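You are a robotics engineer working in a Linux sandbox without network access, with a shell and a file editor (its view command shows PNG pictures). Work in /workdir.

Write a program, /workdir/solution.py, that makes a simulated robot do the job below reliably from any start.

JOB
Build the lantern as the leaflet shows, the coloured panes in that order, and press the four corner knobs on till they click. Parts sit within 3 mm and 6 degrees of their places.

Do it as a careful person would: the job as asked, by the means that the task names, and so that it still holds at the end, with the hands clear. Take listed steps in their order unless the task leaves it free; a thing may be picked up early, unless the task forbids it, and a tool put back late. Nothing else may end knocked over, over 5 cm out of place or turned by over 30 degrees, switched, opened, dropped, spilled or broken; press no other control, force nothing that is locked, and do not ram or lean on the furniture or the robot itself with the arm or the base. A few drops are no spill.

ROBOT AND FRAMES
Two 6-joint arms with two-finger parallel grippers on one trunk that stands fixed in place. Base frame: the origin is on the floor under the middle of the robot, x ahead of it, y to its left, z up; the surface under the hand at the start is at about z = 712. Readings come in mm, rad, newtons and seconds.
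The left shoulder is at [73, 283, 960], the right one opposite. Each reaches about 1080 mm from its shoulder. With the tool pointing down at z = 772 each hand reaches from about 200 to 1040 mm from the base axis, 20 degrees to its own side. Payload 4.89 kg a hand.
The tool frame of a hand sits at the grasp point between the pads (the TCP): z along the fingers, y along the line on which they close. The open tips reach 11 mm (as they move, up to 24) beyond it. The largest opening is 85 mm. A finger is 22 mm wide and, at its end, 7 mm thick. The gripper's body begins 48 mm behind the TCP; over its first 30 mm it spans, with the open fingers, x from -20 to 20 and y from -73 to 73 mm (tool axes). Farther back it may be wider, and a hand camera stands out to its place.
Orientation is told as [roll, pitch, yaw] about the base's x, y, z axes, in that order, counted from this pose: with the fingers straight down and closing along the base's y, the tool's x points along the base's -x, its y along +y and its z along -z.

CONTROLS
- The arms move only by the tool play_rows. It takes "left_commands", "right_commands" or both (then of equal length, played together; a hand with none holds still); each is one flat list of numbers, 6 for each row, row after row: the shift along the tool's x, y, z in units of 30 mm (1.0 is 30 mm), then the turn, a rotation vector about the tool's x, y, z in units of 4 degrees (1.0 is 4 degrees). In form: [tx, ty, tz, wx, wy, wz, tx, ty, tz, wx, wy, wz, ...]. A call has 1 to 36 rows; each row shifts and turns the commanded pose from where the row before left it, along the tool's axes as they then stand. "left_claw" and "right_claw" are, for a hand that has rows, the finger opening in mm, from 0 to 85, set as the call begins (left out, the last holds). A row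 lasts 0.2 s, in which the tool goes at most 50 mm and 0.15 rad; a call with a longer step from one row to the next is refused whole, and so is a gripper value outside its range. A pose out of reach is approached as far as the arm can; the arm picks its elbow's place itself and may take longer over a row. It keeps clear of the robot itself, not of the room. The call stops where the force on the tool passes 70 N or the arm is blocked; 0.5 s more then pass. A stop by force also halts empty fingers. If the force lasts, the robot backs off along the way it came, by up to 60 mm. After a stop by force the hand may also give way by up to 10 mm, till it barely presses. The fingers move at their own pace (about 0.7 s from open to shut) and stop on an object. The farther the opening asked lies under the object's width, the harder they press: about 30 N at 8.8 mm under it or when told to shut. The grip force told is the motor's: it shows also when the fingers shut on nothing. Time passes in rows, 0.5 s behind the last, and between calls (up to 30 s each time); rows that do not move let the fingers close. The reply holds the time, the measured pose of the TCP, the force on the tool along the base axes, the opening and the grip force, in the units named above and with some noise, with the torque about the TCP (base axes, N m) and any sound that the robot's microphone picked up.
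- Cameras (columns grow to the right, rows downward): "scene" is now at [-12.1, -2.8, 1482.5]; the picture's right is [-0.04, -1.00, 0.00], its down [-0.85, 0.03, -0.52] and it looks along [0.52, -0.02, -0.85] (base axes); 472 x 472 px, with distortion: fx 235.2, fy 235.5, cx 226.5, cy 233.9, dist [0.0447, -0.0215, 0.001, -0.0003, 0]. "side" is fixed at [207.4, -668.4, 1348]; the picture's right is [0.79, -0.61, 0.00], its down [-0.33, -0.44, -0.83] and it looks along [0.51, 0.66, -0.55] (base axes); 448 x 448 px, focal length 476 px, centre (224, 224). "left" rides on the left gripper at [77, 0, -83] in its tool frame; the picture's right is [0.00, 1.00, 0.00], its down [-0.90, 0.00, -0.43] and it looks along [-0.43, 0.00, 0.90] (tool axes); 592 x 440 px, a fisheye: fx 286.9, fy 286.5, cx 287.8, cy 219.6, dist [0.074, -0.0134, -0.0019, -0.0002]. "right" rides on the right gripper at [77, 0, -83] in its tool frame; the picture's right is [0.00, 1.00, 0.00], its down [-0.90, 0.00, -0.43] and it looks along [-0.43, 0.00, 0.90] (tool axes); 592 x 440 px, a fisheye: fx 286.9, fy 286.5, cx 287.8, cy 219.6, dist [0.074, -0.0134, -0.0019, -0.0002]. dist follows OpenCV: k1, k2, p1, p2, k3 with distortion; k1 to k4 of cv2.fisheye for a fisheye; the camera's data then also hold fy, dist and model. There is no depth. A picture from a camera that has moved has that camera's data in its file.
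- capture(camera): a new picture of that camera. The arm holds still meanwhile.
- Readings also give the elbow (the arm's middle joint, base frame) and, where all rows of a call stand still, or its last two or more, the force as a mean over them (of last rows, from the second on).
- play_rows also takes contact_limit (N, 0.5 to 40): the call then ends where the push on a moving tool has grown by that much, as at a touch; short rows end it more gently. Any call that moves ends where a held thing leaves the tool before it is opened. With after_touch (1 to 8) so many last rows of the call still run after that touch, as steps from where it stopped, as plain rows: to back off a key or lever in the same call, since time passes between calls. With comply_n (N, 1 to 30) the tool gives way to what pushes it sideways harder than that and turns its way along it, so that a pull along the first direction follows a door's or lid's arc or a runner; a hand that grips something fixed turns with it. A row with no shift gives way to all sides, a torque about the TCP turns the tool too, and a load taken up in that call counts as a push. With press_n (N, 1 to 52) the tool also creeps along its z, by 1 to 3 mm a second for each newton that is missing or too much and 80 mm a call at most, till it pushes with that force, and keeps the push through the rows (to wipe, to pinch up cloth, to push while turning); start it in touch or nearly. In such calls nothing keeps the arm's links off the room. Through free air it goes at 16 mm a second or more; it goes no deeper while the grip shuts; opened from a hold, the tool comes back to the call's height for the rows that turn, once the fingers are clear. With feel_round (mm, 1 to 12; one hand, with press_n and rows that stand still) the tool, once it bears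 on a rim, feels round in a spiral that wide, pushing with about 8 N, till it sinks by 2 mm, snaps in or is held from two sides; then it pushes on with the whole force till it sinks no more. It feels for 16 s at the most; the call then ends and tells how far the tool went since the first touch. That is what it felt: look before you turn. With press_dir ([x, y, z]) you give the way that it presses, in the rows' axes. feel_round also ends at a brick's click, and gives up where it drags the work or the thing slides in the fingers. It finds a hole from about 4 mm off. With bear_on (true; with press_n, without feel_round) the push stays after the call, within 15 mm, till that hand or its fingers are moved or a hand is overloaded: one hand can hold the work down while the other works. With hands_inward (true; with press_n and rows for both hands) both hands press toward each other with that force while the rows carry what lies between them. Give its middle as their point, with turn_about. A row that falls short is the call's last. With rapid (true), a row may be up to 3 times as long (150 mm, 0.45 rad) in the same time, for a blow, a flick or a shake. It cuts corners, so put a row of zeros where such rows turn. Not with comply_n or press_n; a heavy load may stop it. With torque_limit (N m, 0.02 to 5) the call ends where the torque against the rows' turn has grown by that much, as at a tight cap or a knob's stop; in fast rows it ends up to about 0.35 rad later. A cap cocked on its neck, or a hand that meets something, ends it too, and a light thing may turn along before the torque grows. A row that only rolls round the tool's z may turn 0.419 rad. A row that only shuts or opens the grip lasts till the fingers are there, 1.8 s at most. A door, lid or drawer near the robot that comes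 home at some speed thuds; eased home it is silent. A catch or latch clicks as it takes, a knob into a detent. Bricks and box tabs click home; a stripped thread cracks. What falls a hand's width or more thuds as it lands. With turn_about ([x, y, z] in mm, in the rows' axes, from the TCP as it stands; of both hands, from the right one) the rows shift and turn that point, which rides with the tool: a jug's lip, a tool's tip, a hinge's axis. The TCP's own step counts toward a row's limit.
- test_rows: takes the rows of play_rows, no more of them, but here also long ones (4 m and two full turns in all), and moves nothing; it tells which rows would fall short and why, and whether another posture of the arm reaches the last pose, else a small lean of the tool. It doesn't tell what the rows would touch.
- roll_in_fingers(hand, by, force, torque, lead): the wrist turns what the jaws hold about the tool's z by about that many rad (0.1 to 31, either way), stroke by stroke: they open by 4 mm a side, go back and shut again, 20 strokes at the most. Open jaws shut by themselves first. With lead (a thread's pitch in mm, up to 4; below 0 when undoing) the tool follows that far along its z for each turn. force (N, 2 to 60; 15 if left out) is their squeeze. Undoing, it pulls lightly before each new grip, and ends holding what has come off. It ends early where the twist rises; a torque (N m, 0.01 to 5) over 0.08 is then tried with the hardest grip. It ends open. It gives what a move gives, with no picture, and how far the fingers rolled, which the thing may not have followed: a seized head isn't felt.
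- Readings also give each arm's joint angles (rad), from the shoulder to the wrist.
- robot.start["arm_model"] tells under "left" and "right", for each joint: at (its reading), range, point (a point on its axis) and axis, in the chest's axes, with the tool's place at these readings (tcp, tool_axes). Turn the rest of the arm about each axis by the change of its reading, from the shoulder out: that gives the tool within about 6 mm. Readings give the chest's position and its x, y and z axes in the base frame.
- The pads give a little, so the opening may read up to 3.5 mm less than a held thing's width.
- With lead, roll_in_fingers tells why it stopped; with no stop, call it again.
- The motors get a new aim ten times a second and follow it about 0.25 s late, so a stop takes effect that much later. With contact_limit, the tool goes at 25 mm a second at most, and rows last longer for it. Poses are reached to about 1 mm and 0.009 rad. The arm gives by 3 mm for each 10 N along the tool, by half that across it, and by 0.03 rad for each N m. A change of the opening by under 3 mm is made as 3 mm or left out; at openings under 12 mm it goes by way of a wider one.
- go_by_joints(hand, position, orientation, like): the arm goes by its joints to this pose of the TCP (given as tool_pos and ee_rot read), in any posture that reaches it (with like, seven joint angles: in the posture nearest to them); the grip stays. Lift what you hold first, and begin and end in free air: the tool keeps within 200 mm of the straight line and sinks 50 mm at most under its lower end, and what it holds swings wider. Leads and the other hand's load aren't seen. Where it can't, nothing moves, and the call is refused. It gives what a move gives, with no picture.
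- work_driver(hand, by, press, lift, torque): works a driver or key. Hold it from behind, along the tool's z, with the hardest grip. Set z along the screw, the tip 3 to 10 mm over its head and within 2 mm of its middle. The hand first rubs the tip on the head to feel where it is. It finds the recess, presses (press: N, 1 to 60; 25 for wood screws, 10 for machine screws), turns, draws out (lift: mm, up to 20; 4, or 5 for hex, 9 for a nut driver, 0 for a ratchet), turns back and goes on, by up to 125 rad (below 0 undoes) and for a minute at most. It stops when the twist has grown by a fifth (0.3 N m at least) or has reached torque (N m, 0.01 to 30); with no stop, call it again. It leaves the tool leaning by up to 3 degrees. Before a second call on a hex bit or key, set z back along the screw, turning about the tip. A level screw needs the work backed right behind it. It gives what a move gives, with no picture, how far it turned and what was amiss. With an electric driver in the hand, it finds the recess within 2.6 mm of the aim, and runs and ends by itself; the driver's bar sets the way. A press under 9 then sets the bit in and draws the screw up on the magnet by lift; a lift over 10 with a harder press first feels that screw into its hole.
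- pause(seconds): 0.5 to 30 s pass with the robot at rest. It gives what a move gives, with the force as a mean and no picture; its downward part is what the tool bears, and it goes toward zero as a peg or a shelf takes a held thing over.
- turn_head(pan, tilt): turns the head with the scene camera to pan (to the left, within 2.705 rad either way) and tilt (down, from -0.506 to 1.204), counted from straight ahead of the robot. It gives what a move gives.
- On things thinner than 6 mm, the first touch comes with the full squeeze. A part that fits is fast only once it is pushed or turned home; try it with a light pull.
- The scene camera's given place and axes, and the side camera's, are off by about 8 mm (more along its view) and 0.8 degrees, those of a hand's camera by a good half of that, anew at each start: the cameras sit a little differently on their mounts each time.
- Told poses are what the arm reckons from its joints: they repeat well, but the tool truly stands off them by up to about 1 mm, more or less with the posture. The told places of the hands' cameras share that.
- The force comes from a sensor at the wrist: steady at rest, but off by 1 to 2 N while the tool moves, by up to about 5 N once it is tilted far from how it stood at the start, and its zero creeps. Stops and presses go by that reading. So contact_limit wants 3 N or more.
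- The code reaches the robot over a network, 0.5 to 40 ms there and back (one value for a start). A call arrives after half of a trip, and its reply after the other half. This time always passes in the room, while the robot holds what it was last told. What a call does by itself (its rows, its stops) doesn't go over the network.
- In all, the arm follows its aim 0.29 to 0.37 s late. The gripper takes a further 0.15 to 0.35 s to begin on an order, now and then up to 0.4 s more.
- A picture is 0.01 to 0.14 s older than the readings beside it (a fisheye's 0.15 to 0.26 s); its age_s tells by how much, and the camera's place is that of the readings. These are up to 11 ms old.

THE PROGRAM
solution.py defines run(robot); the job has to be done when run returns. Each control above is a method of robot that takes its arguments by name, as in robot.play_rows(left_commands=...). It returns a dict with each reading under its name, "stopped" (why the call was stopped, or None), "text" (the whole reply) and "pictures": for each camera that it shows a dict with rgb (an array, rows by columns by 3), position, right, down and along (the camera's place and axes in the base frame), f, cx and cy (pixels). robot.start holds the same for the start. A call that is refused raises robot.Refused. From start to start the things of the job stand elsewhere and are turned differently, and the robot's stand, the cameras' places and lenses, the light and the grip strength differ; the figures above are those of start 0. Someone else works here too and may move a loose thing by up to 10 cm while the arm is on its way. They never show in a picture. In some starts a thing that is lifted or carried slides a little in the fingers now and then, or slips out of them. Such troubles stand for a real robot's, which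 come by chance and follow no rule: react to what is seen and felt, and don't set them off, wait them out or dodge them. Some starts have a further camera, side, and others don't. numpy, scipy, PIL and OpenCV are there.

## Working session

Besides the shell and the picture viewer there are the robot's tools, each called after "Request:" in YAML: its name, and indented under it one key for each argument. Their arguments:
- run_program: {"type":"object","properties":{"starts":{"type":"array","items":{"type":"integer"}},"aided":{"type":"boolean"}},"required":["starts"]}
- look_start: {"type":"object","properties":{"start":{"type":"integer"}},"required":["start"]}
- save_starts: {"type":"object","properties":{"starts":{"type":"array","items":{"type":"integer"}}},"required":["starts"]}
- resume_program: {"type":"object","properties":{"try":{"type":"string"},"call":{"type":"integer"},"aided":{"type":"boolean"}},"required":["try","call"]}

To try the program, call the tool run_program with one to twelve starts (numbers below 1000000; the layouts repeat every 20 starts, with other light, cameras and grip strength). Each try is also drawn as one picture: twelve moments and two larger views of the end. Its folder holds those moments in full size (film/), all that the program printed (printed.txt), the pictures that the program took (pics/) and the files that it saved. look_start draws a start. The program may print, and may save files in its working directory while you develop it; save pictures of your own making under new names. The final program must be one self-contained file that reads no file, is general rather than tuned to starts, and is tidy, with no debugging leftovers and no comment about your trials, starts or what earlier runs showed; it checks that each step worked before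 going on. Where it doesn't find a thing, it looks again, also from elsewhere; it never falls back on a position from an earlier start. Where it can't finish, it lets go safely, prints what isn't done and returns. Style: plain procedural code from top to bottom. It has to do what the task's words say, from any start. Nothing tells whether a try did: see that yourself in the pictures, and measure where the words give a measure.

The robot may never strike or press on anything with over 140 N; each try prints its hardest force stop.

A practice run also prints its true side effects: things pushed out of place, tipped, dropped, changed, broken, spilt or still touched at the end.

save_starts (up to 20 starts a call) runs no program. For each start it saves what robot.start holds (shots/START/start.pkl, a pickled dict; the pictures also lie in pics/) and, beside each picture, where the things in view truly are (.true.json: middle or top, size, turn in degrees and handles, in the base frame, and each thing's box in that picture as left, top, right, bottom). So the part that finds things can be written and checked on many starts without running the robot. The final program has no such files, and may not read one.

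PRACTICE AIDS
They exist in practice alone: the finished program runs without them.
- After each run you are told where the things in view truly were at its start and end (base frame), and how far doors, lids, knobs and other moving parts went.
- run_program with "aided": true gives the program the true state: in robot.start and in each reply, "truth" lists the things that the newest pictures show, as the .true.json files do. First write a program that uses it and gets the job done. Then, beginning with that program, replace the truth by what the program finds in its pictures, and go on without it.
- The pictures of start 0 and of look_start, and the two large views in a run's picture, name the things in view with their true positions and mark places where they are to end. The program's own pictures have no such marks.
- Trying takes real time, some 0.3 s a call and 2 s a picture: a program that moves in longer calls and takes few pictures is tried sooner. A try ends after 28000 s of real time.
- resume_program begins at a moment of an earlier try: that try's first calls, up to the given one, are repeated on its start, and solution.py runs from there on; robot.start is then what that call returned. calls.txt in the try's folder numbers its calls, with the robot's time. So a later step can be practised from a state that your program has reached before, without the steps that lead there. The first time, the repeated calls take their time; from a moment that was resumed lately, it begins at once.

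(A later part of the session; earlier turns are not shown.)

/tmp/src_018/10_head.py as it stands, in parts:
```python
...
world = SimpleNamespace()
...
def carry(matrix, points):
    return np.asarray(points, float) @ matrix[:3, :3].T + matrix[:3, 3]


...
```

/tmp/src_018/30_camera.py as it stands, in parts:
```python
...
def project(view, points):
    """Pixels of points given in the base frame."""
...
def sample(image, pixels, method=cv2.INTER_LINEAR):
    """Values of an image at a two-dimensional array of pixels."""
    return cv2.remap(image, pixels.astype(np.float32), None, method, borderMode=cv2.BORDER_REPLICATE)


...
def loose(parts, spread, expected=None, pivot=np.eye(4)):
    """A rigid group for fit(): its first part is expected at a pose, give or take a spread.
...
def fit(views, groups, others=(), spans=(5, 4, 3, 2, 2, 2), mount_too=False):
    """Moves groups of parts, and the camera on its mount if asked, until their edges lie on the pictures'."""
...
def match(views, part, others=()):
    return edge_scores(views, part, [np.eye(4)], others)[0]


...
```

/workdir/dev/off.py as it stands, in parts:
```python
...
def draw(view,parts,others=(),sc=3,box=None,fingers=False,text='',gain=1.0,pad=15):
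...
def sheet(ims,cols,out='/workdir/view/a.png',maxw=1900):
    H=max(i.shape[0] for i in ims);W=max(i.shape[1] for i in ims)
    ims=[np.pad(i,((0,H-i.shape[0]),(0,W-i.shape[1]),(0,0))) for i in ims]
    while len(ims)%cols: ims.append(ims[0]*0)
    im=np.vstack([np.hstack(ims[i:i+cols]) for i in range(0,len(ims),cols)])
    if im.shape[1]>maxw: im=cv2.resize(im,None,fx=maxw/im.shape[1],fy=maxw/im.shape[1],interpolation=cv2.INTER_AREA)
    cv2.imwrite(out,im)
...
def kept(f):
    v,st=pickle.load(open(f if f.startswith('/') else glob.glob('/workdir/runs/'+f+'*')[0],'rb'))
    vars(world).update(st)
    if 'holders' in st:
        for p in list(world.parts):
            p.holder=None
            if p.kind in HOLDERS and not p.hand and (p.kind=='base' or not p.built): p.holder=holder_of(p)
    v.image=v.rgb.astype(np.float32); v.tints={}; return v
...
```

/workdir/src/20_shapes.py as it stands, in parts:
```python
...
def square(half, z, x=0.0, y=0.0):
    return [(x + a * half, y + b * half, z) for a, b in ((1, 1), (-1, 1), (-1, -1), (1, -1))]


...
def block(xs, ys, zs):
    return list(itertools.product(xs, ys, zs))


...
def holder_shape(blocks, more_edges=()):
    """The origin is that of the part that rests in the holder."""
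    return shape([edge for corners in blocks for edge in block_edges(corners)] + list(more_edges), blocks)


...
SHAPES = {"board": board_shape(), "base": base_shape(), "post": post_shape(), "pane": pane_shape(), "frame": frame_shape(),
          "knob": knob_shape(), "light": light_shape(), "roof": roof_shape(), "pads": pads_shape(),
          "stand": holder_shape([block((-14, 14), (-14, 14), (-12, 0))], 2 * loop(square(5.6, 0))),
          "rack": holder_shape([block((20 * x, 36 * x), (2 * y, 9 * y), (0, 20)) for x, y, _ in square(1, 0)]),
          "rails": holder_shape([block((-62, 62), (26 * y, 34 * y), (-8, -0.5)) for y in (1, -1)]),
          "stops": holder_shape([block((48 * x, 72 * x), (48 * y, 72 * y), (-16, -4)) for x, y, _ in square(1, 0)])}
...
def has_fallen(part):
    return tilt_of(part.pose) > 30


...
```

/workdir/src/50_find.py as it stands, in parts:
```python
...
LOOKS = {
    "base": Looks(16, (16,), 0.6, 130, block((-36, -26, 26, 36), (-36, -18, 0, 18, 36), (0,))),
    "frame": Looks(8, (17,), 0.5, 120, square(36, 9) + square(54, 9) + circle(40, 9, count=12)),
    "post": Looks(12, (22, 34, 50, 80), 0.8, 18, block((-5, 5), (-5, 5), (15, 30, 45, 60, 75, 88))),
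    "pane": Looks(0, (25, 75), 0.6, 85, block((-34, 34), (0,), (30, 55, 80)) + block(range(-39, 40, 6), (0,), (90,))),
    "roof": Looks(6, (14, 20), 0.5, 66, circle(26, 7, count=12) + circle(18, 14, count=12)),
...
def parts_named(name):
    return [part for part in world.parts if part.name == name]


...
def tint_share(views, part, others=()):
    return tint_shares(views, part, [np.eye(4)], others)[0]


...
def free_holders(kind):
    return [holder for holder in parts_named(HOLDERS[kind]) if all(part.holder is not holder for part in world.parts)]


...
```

Request:
run_program:
  starts: [1,19]
  aided: true

```text
start 1: the program ran to its end; ended at 700 s after 324 calls; force stops 0; side effects: none; picture: runs/019_start1/film.png
truly, at the start (base frame, mm): grooved lantern post middle [825.0, 280.0, 778.0], turned -90.0 degrees; grooved lantern post middle [825.0, 210.0, 778.0], turned -90.0 degrees; grooved lantern post middle [750.0, 280.0, 778.0], turned 0.0 degrees; grooved lantern post middle [750.0, 210.0, 778.0], turned 0.0 degrees; red resin pane middle [829.0, -355.0, 763.0], turned -90.0 degrees; yellow resin pane middle [759.0, -220.0, 763.0], turned -90.0 degrees; green resin pane middle [829.0, -220.0, 763.0], turned -90.0 degrees; blue resin pane middle [759.0, -355.0, 763.0], turned -90.0 degrees; battery tea light middle [674.0, 60.0, 736.0], turned 113.0 degrees; lantern top frame middle [640.0, -220.0, 730.0], turned -90.0 degrees; copper lantern roof middle [561.0, -432.0, 742.0], turned 109.0 degrees; corner knob middle [688.0, 345.0, 722.0], turned 148.0 degrees; corner knob middle [654.0, 8.0, 728.0], turned 59.0 degrees; corner knob middle [706.0, 158.0, 728.0], turned 29.0 degrees; corner knob middle [590.0, -21.0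, 728.0], turned -2.0 degrees; lantern base middle [755.0, -50.0, 726.0], turned -90.0 degrees
truly, at the end (base frame, mm): grooved lantern post middle [835.0, 304.0, 777.0], turned -91.0 degrees; grooved lantern post middle [825.0, 210.0, 778.0], turned -90.0 degrees; grooved lantern post middle [750.0, 280.0, 778.0], turned 0.0 degrees; grooved lantern post middle [750.0, 210.0, 778.0], turned 0.0 degrees; red resin pane middle [829.0, -355.0, 763.0], turned -90.0 degrees; yellow resin pane middle [759.0, -220.0, 763.0], turned -90.0 degrees; green resin pane middle [829.0, -220.0, 763.0], turned -90.0 degrees; blue resin pane middle [745.0, -254.0, 760.0], turned -17.0 degrees; battery tea light middle [674.0, 60.0, 736.0], turned 113.0 degrees; lantern top frame middle [640.0, -220.0, 730.0], turned -90.0 degrees; copper lantern roof middle [561.0, -432.0, 742.0], turned 109.0 degrees; corner knob middle [688.0, 345.0, 722.0], turned 148.0 degrees; corner knob middle [654.0, 8.0, 728.0], turned 59.0 degrees; corner knob middle [706.0, 158.0, 728.0], turned 29.0 degrees; corner knob middle [590.0, -21.0, 728.0], turned -2.0 degrees; lantern base middle [755.0, -50.0, 726.0], turned -90.0 degrees
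truly, parts that move: left desk unit top drawer slides from 0 (shut) to 313 (open) mm: 0 at the start, 0 to 0 on the way, 0 at the end

start 19: the program ran to its end; ended at 448 s after 221 calls; force stops 0; side effects: none; picture: runs/019_start19/film.png
truly, at the start (base frame, mm): grooved lantern post middle [725.0, 330.0, 778.0], turned -90.0 degrees; grooved lantern post middle [725.0, 260.0, 778.0], turned -90.0 degrees; grooved lantern post middle [650.0, 330.0, 778.0], turned 0.0 degrees; grooved lantern post middle [650.0, 260.0, 778.0], turned 0.0 degrees; red resin pane middle [729.0, -305.0, 763.0], turned -90.0 degrees; yellow resin pane middle [659.0, -170.0, 763.0], turned -90.0 degrees; green resin pane middle [729.0, -170.0, 763.0], turned -90.0 degrees; blue resin pane middle [659.0, -305.0, 763.0], turned -90.0 degrees; battery tea light middle [616.0, 122.0, 736.0], turned -55.0 degrees; lantern top frame middle [540.0, -170.0, 730.0], turned -90.0 degrees; copper lantern roof middle [497.0, -363.0, 744.0], turned 136.0 degrees; corner knob middle [685.0, 152.0, 728.0], turned -106.0 degrees; corner knob middle [423.0, -44.0, 722.0], turned 29.0 degrees; corner knob middle [746.0, 418.0, 722.0], turned 13.0 degrees; corner knob middle [462.0, 96.0, 722.0], turned 126.0 degrees; twine roll middle [973.0, -111.0, 958.0], turned -90.0 degrees
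truly, at the end (base frame, mm): grooved lantern post middle [643.0, 302.0, 727.0], turned -86.0 degrees; grooved lantern post middle [725.0, 260.0, 778.0], turned -90.0 degrees; grooved lantern post middle [650.0, 330.0, 778.0], turned 0.0 degrees; grooved lantern post middle [650.0, 260.0, 778.0], turned 0.0 degrees; red resin pane middle [731.0, -305.0, 763.0], turned -90.0 degrees; yellow resin pane middle [661.0, -170.0, 763.0], turned -90.0 degrees; green resin pane middle [731.0, -170.0, 763.0], turned -90.0 degrees; blue resin pane middle [662.0, -305.0, 763.0], turned -90.0 degrees; battery tea light middle [616.0, 122.0, 736.0], turned -55.0 degrees; lantern top frame middle [540.0, -170.0, 730.0], turned -90.0 degrees; copper lantern roof middle [497.0, -363.0, 744.0], turned 136.0 degrees; corner knob middle [685.0, 152.0, 728.0], turned -106.0 degrees; corner knob middle [423.0, -44.0, 722.0], turned 29.0 degrees; corner knob middle [746.0, 418.0, 722.0], turned 13.0 degrees; corner knob middle [462.0, 96.0, 722.0], turned 126.0 degrees; felt pen middle [963.0, 286.0, 1010.0], turned -100.0 degrees
truly, parts that move: middle desk unit top drawer slides from 0 (shut) to 313 (open) mm: 0 at the start, 0 to 0 on the way, 0 at the end
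```

```bash
cd /workdir; cat > dev/f.sh <<'E'
f(){ awk -F'[][]' -v a=${2:-0} -v b=${3:-9999} '$2>=a && $2<=b' runs/$1/log.txt | grep -v -E "${4:-lantern|grooves}" | sed 's/  */ /g; s/\[ /[/g; s/\. / /g' | cut -c1-170; }
E
. dev/f.sh; f 019_start1 34 400 | head -70
```

```text
[34] calibrated left 5 [-0.81 -2.35 -9.82 -0.2 0.54 0.23] [754.2 -49.7 734.9 0 -0.1 0.1]
[34] board [715 -50 718 0 0 0.] [714.8 -50.6 718.2 0 -0 0.1] 0.52
[34] found frame 0.76 [640.2 -220.9 725.3 -0.1 -0.1 0.1]
[34] found blue pane 0.64 [760.7 -356.1 717.9 -2 0.2 89.8]
[34] found green pane 0.58 [830.6 -220.8 718 -1.6 0.3 89.9]
[34] found yellow pane 0.72 [760.3 -220.4 718.1 -1.5 -0.1 89.9]
[34] found red pane 0.63 [830.8 -356.2 718 -1.5 0.3 90.2]
[34] found post 0.64 [748.2 279.1 730.5 -0.3 0.2 -1.1]
[34] found post 0.54 [749.1 209.8 730.3 0 -0 0.5]
[34] found post 0.5 [824 279.2 730.1 -0.1 0.2 -1.1]
[34] found post 0.47 [823.7 209.6 730 0.1 0.2 0.1]
[34] found roof 0.49 [562 -432.2 723.4 -1.2 -3.8 16.8]
[34] found light 0.82 [673.7 60.2 718.4 -0.1 0.3 -1.1]
[34] found knob 0.76 [705.8 159.8 717.8 0.1 0 -0.1]
[34] found knob 0.71 [653.7 7.9 718 0 -0 0.4]
[34] found knob 0.68 [589.9 -22.2 718 -0 -0.1 0.2]
[34] found knob 0.54 [687.1 345.5 712 0.1 -0.1 -0.7]
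[34] MARK survey t 54.7 cpu 16
[34] take post left 0.3 [824 279.2 811 0 0 -1.1] -> [824 279.2 911 0 0 -1.1]
[37] loose post 0.7 [825 280.1 730 -0.2 0.2 0.5] 0.29
[40] loose post 0.7 [824.7 280.2 730.1 -0.2 0.3 0.4] 0.38
[43] gripped 18.0 38.4 [0.51 0.23 0.4 ] -0.28 -0.79
[47] DROPPED post 26.31 [834.8 303.8 782.4 -0.1 0 0.3]
[55] stray post [848.5 306.1] [22.21 14.89] 0.22 [842.1 312.9 739.7 177.9 88 100 ] 92.04
[55] stray post [867.1 369.1] [24.1 13.29] 0.16 [866.8 387.3 741.4 164.4 88.4 54.9] 91.54
[55] stray post [867.1 203.6] [25.38 9.26] 0.19 [856.1 276.8 735.1 -64.8 88.1 -149.8] 89.19
[80] stray post [732.9 -5.9] [19 17.] 0.02 [737.7 6.2 730.8 -4.6 78 175.3] 78.03
[130] stray post [852.7 279.2] [66.98 28.31] 0.27 [835.7 306.3 738.7 73.8 88.5 3.2] 89.6
[130] stray post [847 431.8] [30 29.34] 0.08 [806.4 439.4 724.2 108.9 85.1 19.2] 91.59
[130] stray post [790.1 353 ] [37.2 16.42] 0.09 [798.6 431.1 724.5 135.5 87.3 41 ] 91.91
[158] stray post [854.1 315.5] [31.32 20.08] 0.25 [835.5 302 750.8 179.6 78.7 -159 ] 101.28
[158] stray post [824.7 422.1] [51.01 19.13] 0.07 [831.8 394.2 721.3 -76.8 87.8 13.7] 89.5
[158] stray post [792.7 362.3] [27.93 24.58] 0.1 [797.6 436.9 725.5 133.9 86.3 39.9] 92.53
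[165] stray post [771.4 362.5] [29 29.] 0.07 [725.9 350.9 741.1 -143.4 77.4 -152.2] 100.05
[168] MISS left [-1.28 2.95 4.1 -0.51 0.63 -0.31] 443, -3.491]
[189] stray post [743.1 -7.4] [18.09 4.46] 0.02 [740.1 0.2 737.9 32.2 88.7 -152.8] 88.88
[195] stray post [793.4 -533.9] [79.67 77.32] 0.09 [765.9 -486.5 736.9 174.3 79.7 73.8] 100.25
[195] stray post [869.1 -432 ] [32 17.] 0.12 [841.3 -345.3 750.2 -168.7 78 116.2] 101.77
[195] stray post [686.4 -655.6] [18.08 8.43] 0.04 [681.5 -643.7 732.7 -10.9 77.2 -101.1] 77.4
[195] RESULT missing post
[195] MARK d0 t 393.6 cpu 112
[195] take blue pane right 2.5 [760.7 -356.1 796.8 0 0 89.8] -> [760.7 -356.1 896.8 0 0 89.8]
[198] loose blue pane 0.69 [759.9 -357.3 718 -1.7 1.1 90.1] 2.02
[201] loose blue pane 0.69 [759.8 -354.7 717.7 -1.6 -0.4 90 ] 1.65
[205] gripped 2.8 33.5 [0.77 0.61 -0.61] -0.57 0.21
[209] !! None {'heard': 'thud'}
[209] DROPPED blue pane 72.7 [745.4 -341.2 818.7 -0.1 -12.2 90.2]
[217] stray blue pane [772.3 -261.7] [40 32.] 0.19 [787.5 -270.2 731 34.1 -0.2 -102 ] 34.07
[220] MISS left [-3.79 2.18 4.7 -0.69 0 -0.23] 316, -2.618]
[235] stray blue pane [748 -254.6] [46 8.] 0.31 [770.5 -212.3 769.2 88.8 56 -7.1] 89.34
[235] stray blue pane [764.3 -291.1] [16.6 8.98] 0.39 [782.8 -215.5 759 91.7 56.2 -10 ] 90.93
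[235] found blue pane 0.39 [782.8 -215.5 759 91.7 56.2 -10 ]
[235] EST [773.91 -259.57 758.31] 90.93
[235] TRUE blue pane [745.0, -254.0, 760.0] -17.0 90
[235] NOWAY blue pane [782.8 -215.5 759 91.7 56.2 -10 ]
[242] stray blue pane [747.2 -258.8] [47.57 15.07] 0.28 [791.5 -264.6 719.5 34.1 1.3 -101.4] 34.12
[245] MISS left [-3.49 0.98 4.1 -0.69 0 -0.17] 316, -2.618]
[261] stray blue pane [747.8 -259.9] [49.94 17.01] 0.36 [793.2 -265.8 722.5 33.2 0.6 -101.4] 33.23
[263] MISS right [-3.1 -3.1 0.1 -0.4 0.12 -0.4 ] 491, -2.443]
[264] MISS left [-5.35 -0.51 3.4 -0.35 -0.51 -0.52] of: [4.189, -1.745]
[279] stray blue pane [762 -255.5] [46 21.] 0.35 [795.5 -254.9 722.4 33.8 1.4 -89.3] 33.82
[285] stray blue pane [748 -253.6] [47 7.] 0.27 [771.1 -215.4 769.8 90.1 56.2 -5.6] 90.07
[287] MISS right [-2.9 -3.9 0.9 -0.51 0.29 -0.4 ] chest position: [0.0, 0.0, 959.9]
[288] MISS left [-3.49 1.88 4.8 -0.69 0.12 -0.57] 316, -2.618]
[303] stray blue pane [751 -258.1] [47.14 15.14] 0.25 [770.7 -213.7 752.5 90.1 54.5 -11.7] 90.06
[306] MISS left [-1.84 3.09 3.8 -0.4 0.4 -0.31] hest position: [0.1, -0.1, 959.9]
[321] stray blue pane [747.5 -260 ] [49.94 16.73] 0.35 [793.5 -266.2 722.3 33.5 0.7 -101.6] 33.49
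[321] RESULT missing blue pane
[321] MARK d1 t 683.6 cpu 188
[321] take knob left 0.7 [705.8 159.8 744.7 0 0 -0.1] -> [705.8 159.8 844.7 0 0 -0.1]
```

```bash
cd /workdir; . dev/f.sh; f 019_start19 30 400 | head -70
```

```text
[33] calibrated left 5 [1.55 0.04 2.48 -0.33 -0.03 -0.51] [654.8 -0.5 733.7 -0 -0 -0 ]
[33] board [615 -1 718 0 0 0.] [614.9 -0.9 717.8 -0 0 -0 ] 0.5
[33] found frame 0.79 [539.8 -171.2 724.9 -0.2 -0.1 -0.1]
[33] found blue pane 0.62 [660.1 -306.6 718 -1.8 0.1 90 ]
[33] found green pane 0.56 [730.5 -171.3 717.7 -1.9 0 90.1]
[33] found yellow pane 0.69 [660.1 -171 717.9 -1.6 -0.4 90 ]
[33] found red pane 0.65 [729.9 -306.9 717.7 -1.8 0.4 90.1]
[33] found post 0.56 [650.2 329.5 729.8 -0.1 -0.1 0.7]
[33] found post 0.56 [650 259.8 730.1 0 -0.2 -0.5]
[33] found post 0.53 [725 329.5 730 -0.1 -0.1 -0 ]
[33] found post 0.5 [724.9 259.3 730 -0.1 -0.2 -0.7]
[33] found roof 0.59 [496.7 -364.9 724.1 -1 1.3 46.3]
[33] found light 0.73 [615.9 121.2 718.3 0.1 0.1 -3.1]
[33] found knob 0.72 [685.4 151.4 717.9 -0.1 -0.2 -0.6]
[33] found knob 0.44 [422.9 -44.7 711.7 -0.1 -0 0.5]
[33] found knob 0.41 [462.3 95.2 711.6 -0 0 -0.2]
[33] found knob 0.3 [748 420.8 712 -0.1 -0.1 0.6]
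[33] MARK survey t 51.5 cpu 15
[33] take post left 0.2 [725 329.5 810.9 0 0 -0 ] -> [725 329.5 910.9 0 0 -0 ]
[35] loose post 0.66 [725 329.7 730 -0.1 0.1 -0.6] 0.1
[38] loose post 0.68 [725.1 329.6 729.9 -0.1 0.1 -0 ] 0.16
[42] gripped 18.0 41.4 [0.17 -0.37 -0.01] -0.46 0.44
[46] !! None {'heard': 'thud'}
[46] DROPPED post 67.38 [699.5 321 823.5 0.1 4.9 0 ]
[58] stray post [648.8 302.2] [54.32 13.29] 0.55 [691.6 305.7 726.9 74 89.8 -101.5] 89.95
[58] stray post [695.2 397.7] [27.75 16.17] 0.08 [699.7 477.3 724.4 -143.7 87.6 122.3] 91.96
[58] stray post [741 410.2] [23.87 18.42] 0.08 [657.1 389.2 716.6 -65.2 85.4 -65.1] 88.08
[58] found post 0.55 [691.6 305.7 726.9 74 89.8 -101.5]
[58] EST [643.29 301.98 726.94] 89.95
[58] TRUE post [643.0, 302.0, 727.0] -86.0 90
[58] take post left 21.7 [607 299.2 744.4 -0.3 -45 4.6] -> [725.1 347 814.9 0 44.9 90 ]
[62] loose post 0.5 [691 305.7 727.1 33.4 89.4 -142.3] 89.48
[76] stray post [649.6 303 ] [54.23 12.54] 0.56 [692 306 726.7 -48.1 89.6 136.4] 89.74
[76] stray post [700.7 406 ] [61 25.] 0.05 [705.9 465.6 723.5 -26.4 87.7 -141.6] 87.97
[76] stray post [760.6 243.9] [31 11.] 0.12 [724.3 258.9 740.4 -160.6 77.4 174.4] 101.88
[76] found post 0.56 [692 306 726.7 -48.1 89.6 136.4]
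[76] EST [643.64 302.21 726.93] 89.74
[76] TRUE post [643.0, 302.0, 727.0] -86.0 90
[76] take post left 21.6 [607.3 299.3 744.4 0.4 -45 4.2] -> [725.1 346.9 815 0 44.7 90 ]
[80] loose post 0.5 [691.1 305.9 727 14.2 89.4 -161.5] 89.46
[94] stray post [649.7 302.8] [54.14 11.86] 0.57 [691.9 305.9 726.7 17.5 89.8 -158 ] 89.83
[94] stray post [710.8 406.2] [55 25.] 0.08 [659.4 390.5 720.1 -115.9 85.1 -115.8] 92.16
[94] stray post [760.7 246.1] [31 11.] 0.15 [808.2 219.1 721.4 16.8 78.1 171 ] 78.57
[94] found post 0.57 [691.9 305.9 726.7 17.5 89.8 -158 ]
[94] EST [643.56 302.06 726.87] 89.83
[94] TRUE post [643.0, 302.0, 727.0] -86.0 90
[94] take post left 21.6 [607.3 299.2 744.3 -0.1 -45 4.6] -> [725.1 347 815 0 44.8 90 ]
[98] loose post 0.52 [691 305.9 727.2 49.4 89.2 -126.3] 89.48
[112] stray post [649.7 302.1] [54.21 12.04] 0.58 [691.9 305.8 726.7 24.4 89.8 -151.2] 89.81
[112] stray post [701.7 406.2] [56 25.] 0.06 [705.4 470.4 720.8 -3.7 80.4 -112.5] 80.46
[112] stray post [759.6 244.2] [33 12.] 0.18 [737.2 225.1 746.9 -3.1 77 -9.4] 77.01
[112] found post 0.58 [691.9 305.8 726.7 24.4 89.8 -151.2]
[112] EST [643.59 302.01 726.85] 89.81
[112] TRUE post [643.0, 302.0, 727.0] -86.0 90
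[112] take post left 21.6 [607.3 299.2 744.3 -0.1 -45 4.5] -> [725.1 347 815 0 44.8 90 ]
[116] loose post 0.5 [690.5 305.6 727.1 55.2 88.9 -120.6] 89.37
[130] stray post [648.3 302.7] [55.15 12.38] 0.55 [691.6 305.8 726.9 75.9 89.6 -99.7] 89.91
[130] stray post [705.2 406 ] [62 25.] 0.05 [740.9 419.9 733.9 155.6 80.4 -5 ] 98.7
[130] stray post [760.1 250 ] [37 11.] 0.15 [824.1 218 767.1 176.3 77.9 -9.1] 102.05
[130] found post 0.55 [691.6 305.8 726.9 75.9 89.6 -99.7]
[130] EST [643.25 302.09 726.99] 89.91
[130] TRUE post [643.0, 302.0, 727.0] -86.0 90
[130] take post left 21.7 [606.9 299.4 744.4 -0.5 -45 4.8] -> [725.1 347 814.9 0 44.9 90 ]
[134] loose post 0.51 [690.5 305.5 727.1 48.7 89.3 -127 ] 89.51
[148] stray post [649.2 302.4] [54.22 11.9 ] 0.57 [692 305.6 726.8 58.9 89.6 -116.6] 89.79
[148] stray post [706.2 406.8] [53 24.] 0.08 [703.4 471.7 720.7 -4.7 81.5 -108.2] 81.57
[148] stray post [760.1 237.8] [25 11.] 0.31 [739 218 746.1 4.1 76.9 5.3] 76.9
[148] found post 0.57 [692 305.6 726.8 58.9 89.6 -116.6]
[148] RESULT gave up post
[148] MARK d0 t 312.8 cpu 117
```

```bash
cd /workdir; . dev/f.sh; f 019_start19 149 400 | head -30; sed -n 60,67p runs/019_start19/calls.txt | tr '\n' ';'; ls runs/019_start19/film; python3 - <<'E'
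exec(open('/workdir/dev/off.py').read())
v=kept('019_start19/k062'); p=[q for q in parts_named('post') if has_fallen(q)][0]
a=draw(v,[p],world.parts,sc=1.6,box=[0,0,592,440])
v=kept('019_start1/k235_blue_pane_i1'); b=draw(v,[],sc=1.6,box=[0,0,592,440])
sheet([a,b],2)
E
```

```text
[153] loose blue pane 0.69 [659.4 -305 718 -1.7 -0.6 90.1] 1.85
[156] loose blue pane 0.72 [659.5 -305.4 717.9 -1.7 -0.4 90 ] 1.71
[159] gripped 2.9 35.6 [0.81 0.32 0.46] 0.21 -0.14
[163] DROPPED blue pane 10.87 [648.7 -291 754.4 0.1 0.2 89.8]
[171] stray blue pane [599.8 -292.9] [44 43.] 0.85 [644.6 -292.6 718.9 90.2 0 -90.2] 90.22
[171] found blue pane 0.85 [644.6 -292.6 718.9 90.2 0 -90.2]
[171] EST [599.64 -292.49 718.69] 90.22
[171] TRUE blue pane [600.0, -292.0, 719.0] -90.0 90
[171] take blue pane right 34.3 [592.9 -292.5 734.2 0 45 -0.1] -> [643.9 -305.4 756.3 -0 -44.8 -0 ]
[174] loose blue pane 0.91 [645.1 -292.2 719.5 90 0.1 -90 ] 90.02
[177] loose blue pane 0.9 [645.4 -292.1 719.1 89.8 0.3 -90 ] 89.82
[179] straddle -1.38 [0.7 -1.2 2.1]
[180] straddle [2.44 -0.2 -1.74 4.15 -0.05 4.1 ] [1.1 -1.2 1.1]
[181] straddle [1.3 -1.41 -0.49 2.14 -0.14 1.99] [0.7 -0.8 1.5]
[182] straddle [-0.82 -3.93 0.76 0.85 -0.19 0.54] [1.4 -0.6 0.6]
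[183] straddle [0.18 -4.72 0.06 -0.02 -0.31 -0.19] [1 -1.1 1 ]
[184] straddle [-0.82 -4.63 1.04 0.15 -0.31 -0.07] [0.8 -0.8 3.4]
[185] gripped 84.2 30.0 [1.38 -1.34 5.19] 0.81 -1.06
[190] held blue pane 0.91 [0.91, 0.84] [0.74 -0.06 0.37 0.09 0.09 -0.04]
[192] held blue pane 0.94 [0.94, 0.86] [0.64 -0.07 0.5 0.13 0.06 -0.04]
[195] half [-0.86 -0.23 -2.66]
[196] probe [0 0] True [-0.36 -0.2 -2.33] [-2.5 2.1 4 ] [0.38 -0.06 0.08]
[199] half [0.54 -0.23 -2.56]
[200] probe [1 0] True [0.14 -0.16 -2.5 ] [-0.5 3.2 4.2] [0.49 -0.01 0.06]
[203] half [1.74 -0.3 -2.4 ]
[204] probe [1 0] True [1.84 -0.15 -2.43] [-1.4 1.1 6.1] [0.38 0.03 0.16]
[207] half [-1.4 0.24 -2.44]
[208] probe [-3 0] True [-1.86 0.24 -2.46] [-1.9 1.6 6.3] [0.26 -0.02 0.06]
[211] half [0.4 0.14 -2.34]
[212] probe [2 0] True [1.3 0.14 -5.54] [-0.7 1.8 -1 ] [-0.03 -0.02 0.06]
60 122.5 s play_rows;61 123.9 s play_rows;62 124.0 s capture;63 124.9 s play_rows;64 128.0 s play_rows;65 128.0 s capture;66 129.6 s play_rows;67 131.0 s play_rows;00_0s.png
01_18s.png
02_38s.png
03_72s.png
04_90s.png
05_125s.png
06_161s.png
07_203s.png
08_244s.png
09_330s.png
10_398s.png
11_448s.png
```

View /workdir/view/a.png

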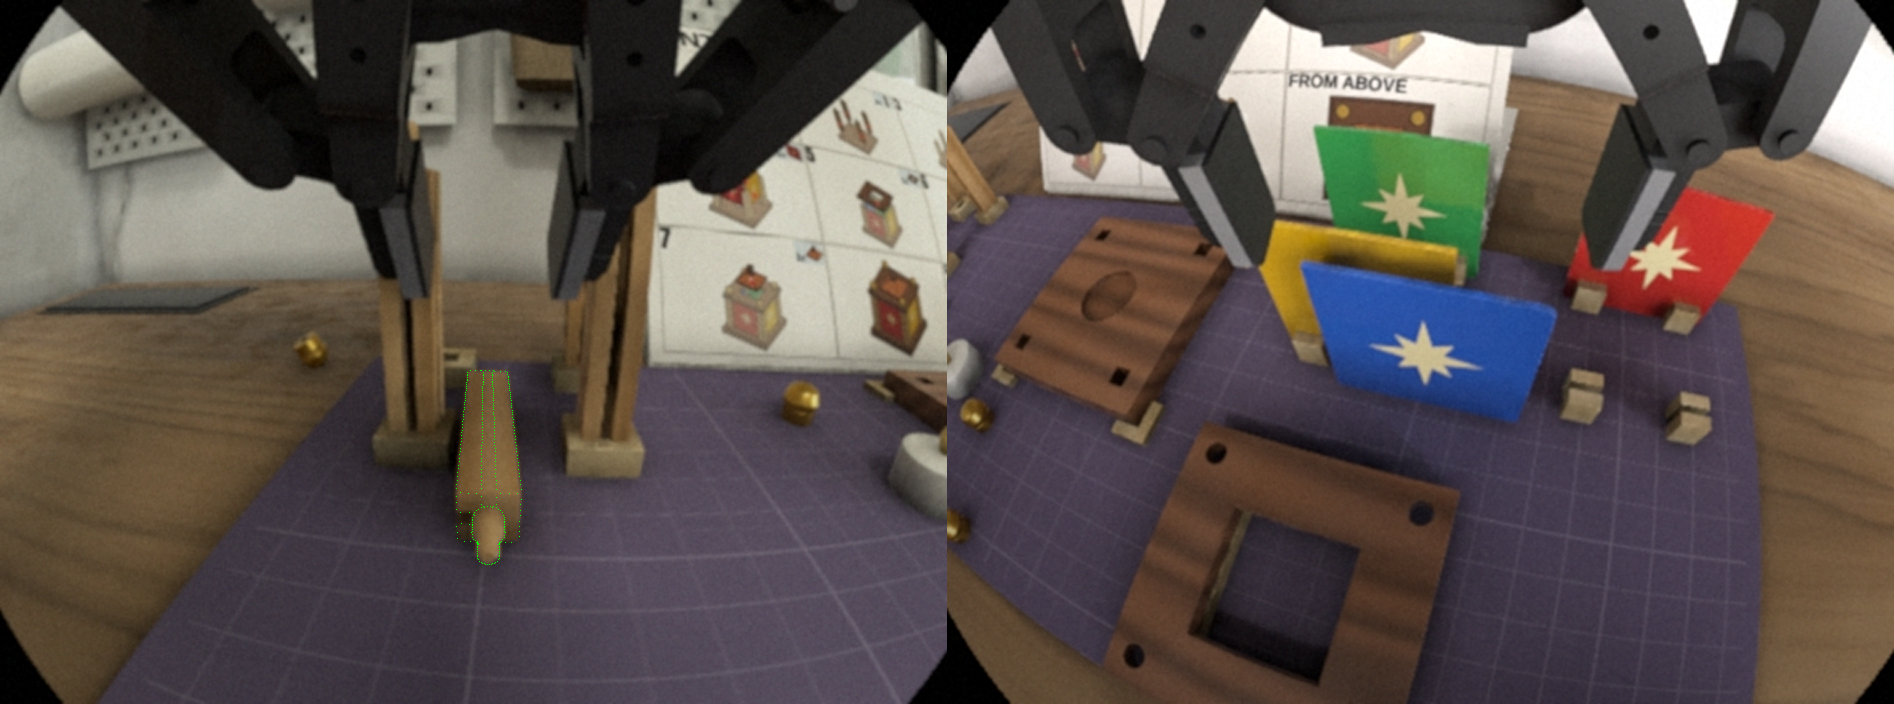

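```bash
cd /workdir; cat > dev/o16.py <<'E'
exec(open('/workdir/dev/off.py').read())
v=kept('019_start19/k065'); p=[q for q in parts_named('post') if has_fallen(q)][0]
print(match([v],p,world.parts),tint_share([v],p,world.parts))
sp=carry(p.pose,LOOKS['post'].core); print(sample(v.hues,project(v,sp)[None])[0][::4])
a=draw(v,[p],world.parts,sc=2,pad=60)
V=[kept(f'019_start1/k235_blue_pane_i{i}') for i in range(3)]
r=free_holders('pane')[0]; p0=r.pose
for h in (16,17,18,19,20):
  for g,t,l0,l1 in ((2,9,20,36),(1.8,8.8,20,36),(2,8,20,36),(2,10,20,36),(2,9,21,37),(2,9,19,35)):
    SHAPES['rack']=holder_shape([block((l0*x,l1*x),(g*y,t*y),(0,h)) for x,y,_ in square(1,0)])
    r.pose=p0; fit(V,[loose([r],(3,3,.3,.1,.1,1))],world.parts); print(h,g,t,l0,round(match(V,r,world.parts),3),end=' | ')
  print()
sheet([a],1)
E
python3 dev/o16.py
```

```text
0.21952641705443893 0.18098958333333334
[[ 0.12 -0.5   0.27]
 [ 0.1  -0.53  0.23]
 [ 0.1  -0.49  0.24]
 [ 0.1  -0.49  0.19]
 [ 0.16 -0.57 -0.32]
 [ 0.1  -0.53  0.46]]
16 2 9 20 0.584 | 16 1.8 8.8 20 0.579 | 16 2 8 20 0.51 | 16 2 10 20 0.555 | 16 2 9 21 0.518 | 16 2 9 19 0.456 | 
17 2 9 20 0.59 | 17 1.8 8.8 20 0.584 | 17 2 8 20 0.537 | 17 2 10 20 0.564 | 17 2 9 21 0.515 | 17 2 9 19 0.472 | 
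18 2 9 20 0.592 | 18 1.8 8.8 20 0.587 | 18 2 8 20 0.538 | 18 2 10 20 0.559 | 18 2 9 21 0.512 | 18 2 9 19 0.482 | 
19 2 9 20 0.578 | 19 1.8 8.8 20 0.578 | 19 2 8 20 0.529 | 19 2 10 20 0.53 | 19 2 9 21 0.498 | 19 2 9 19 0.488 | 
20 2 9 20 0.535 | 20 1.8 8.8 20 0.536 | 20 2 8 20 0.5 | 20 2 10 20 0.476 | 20 2 9 21 0.459 | 20 2 9 19 0.465 | 
```

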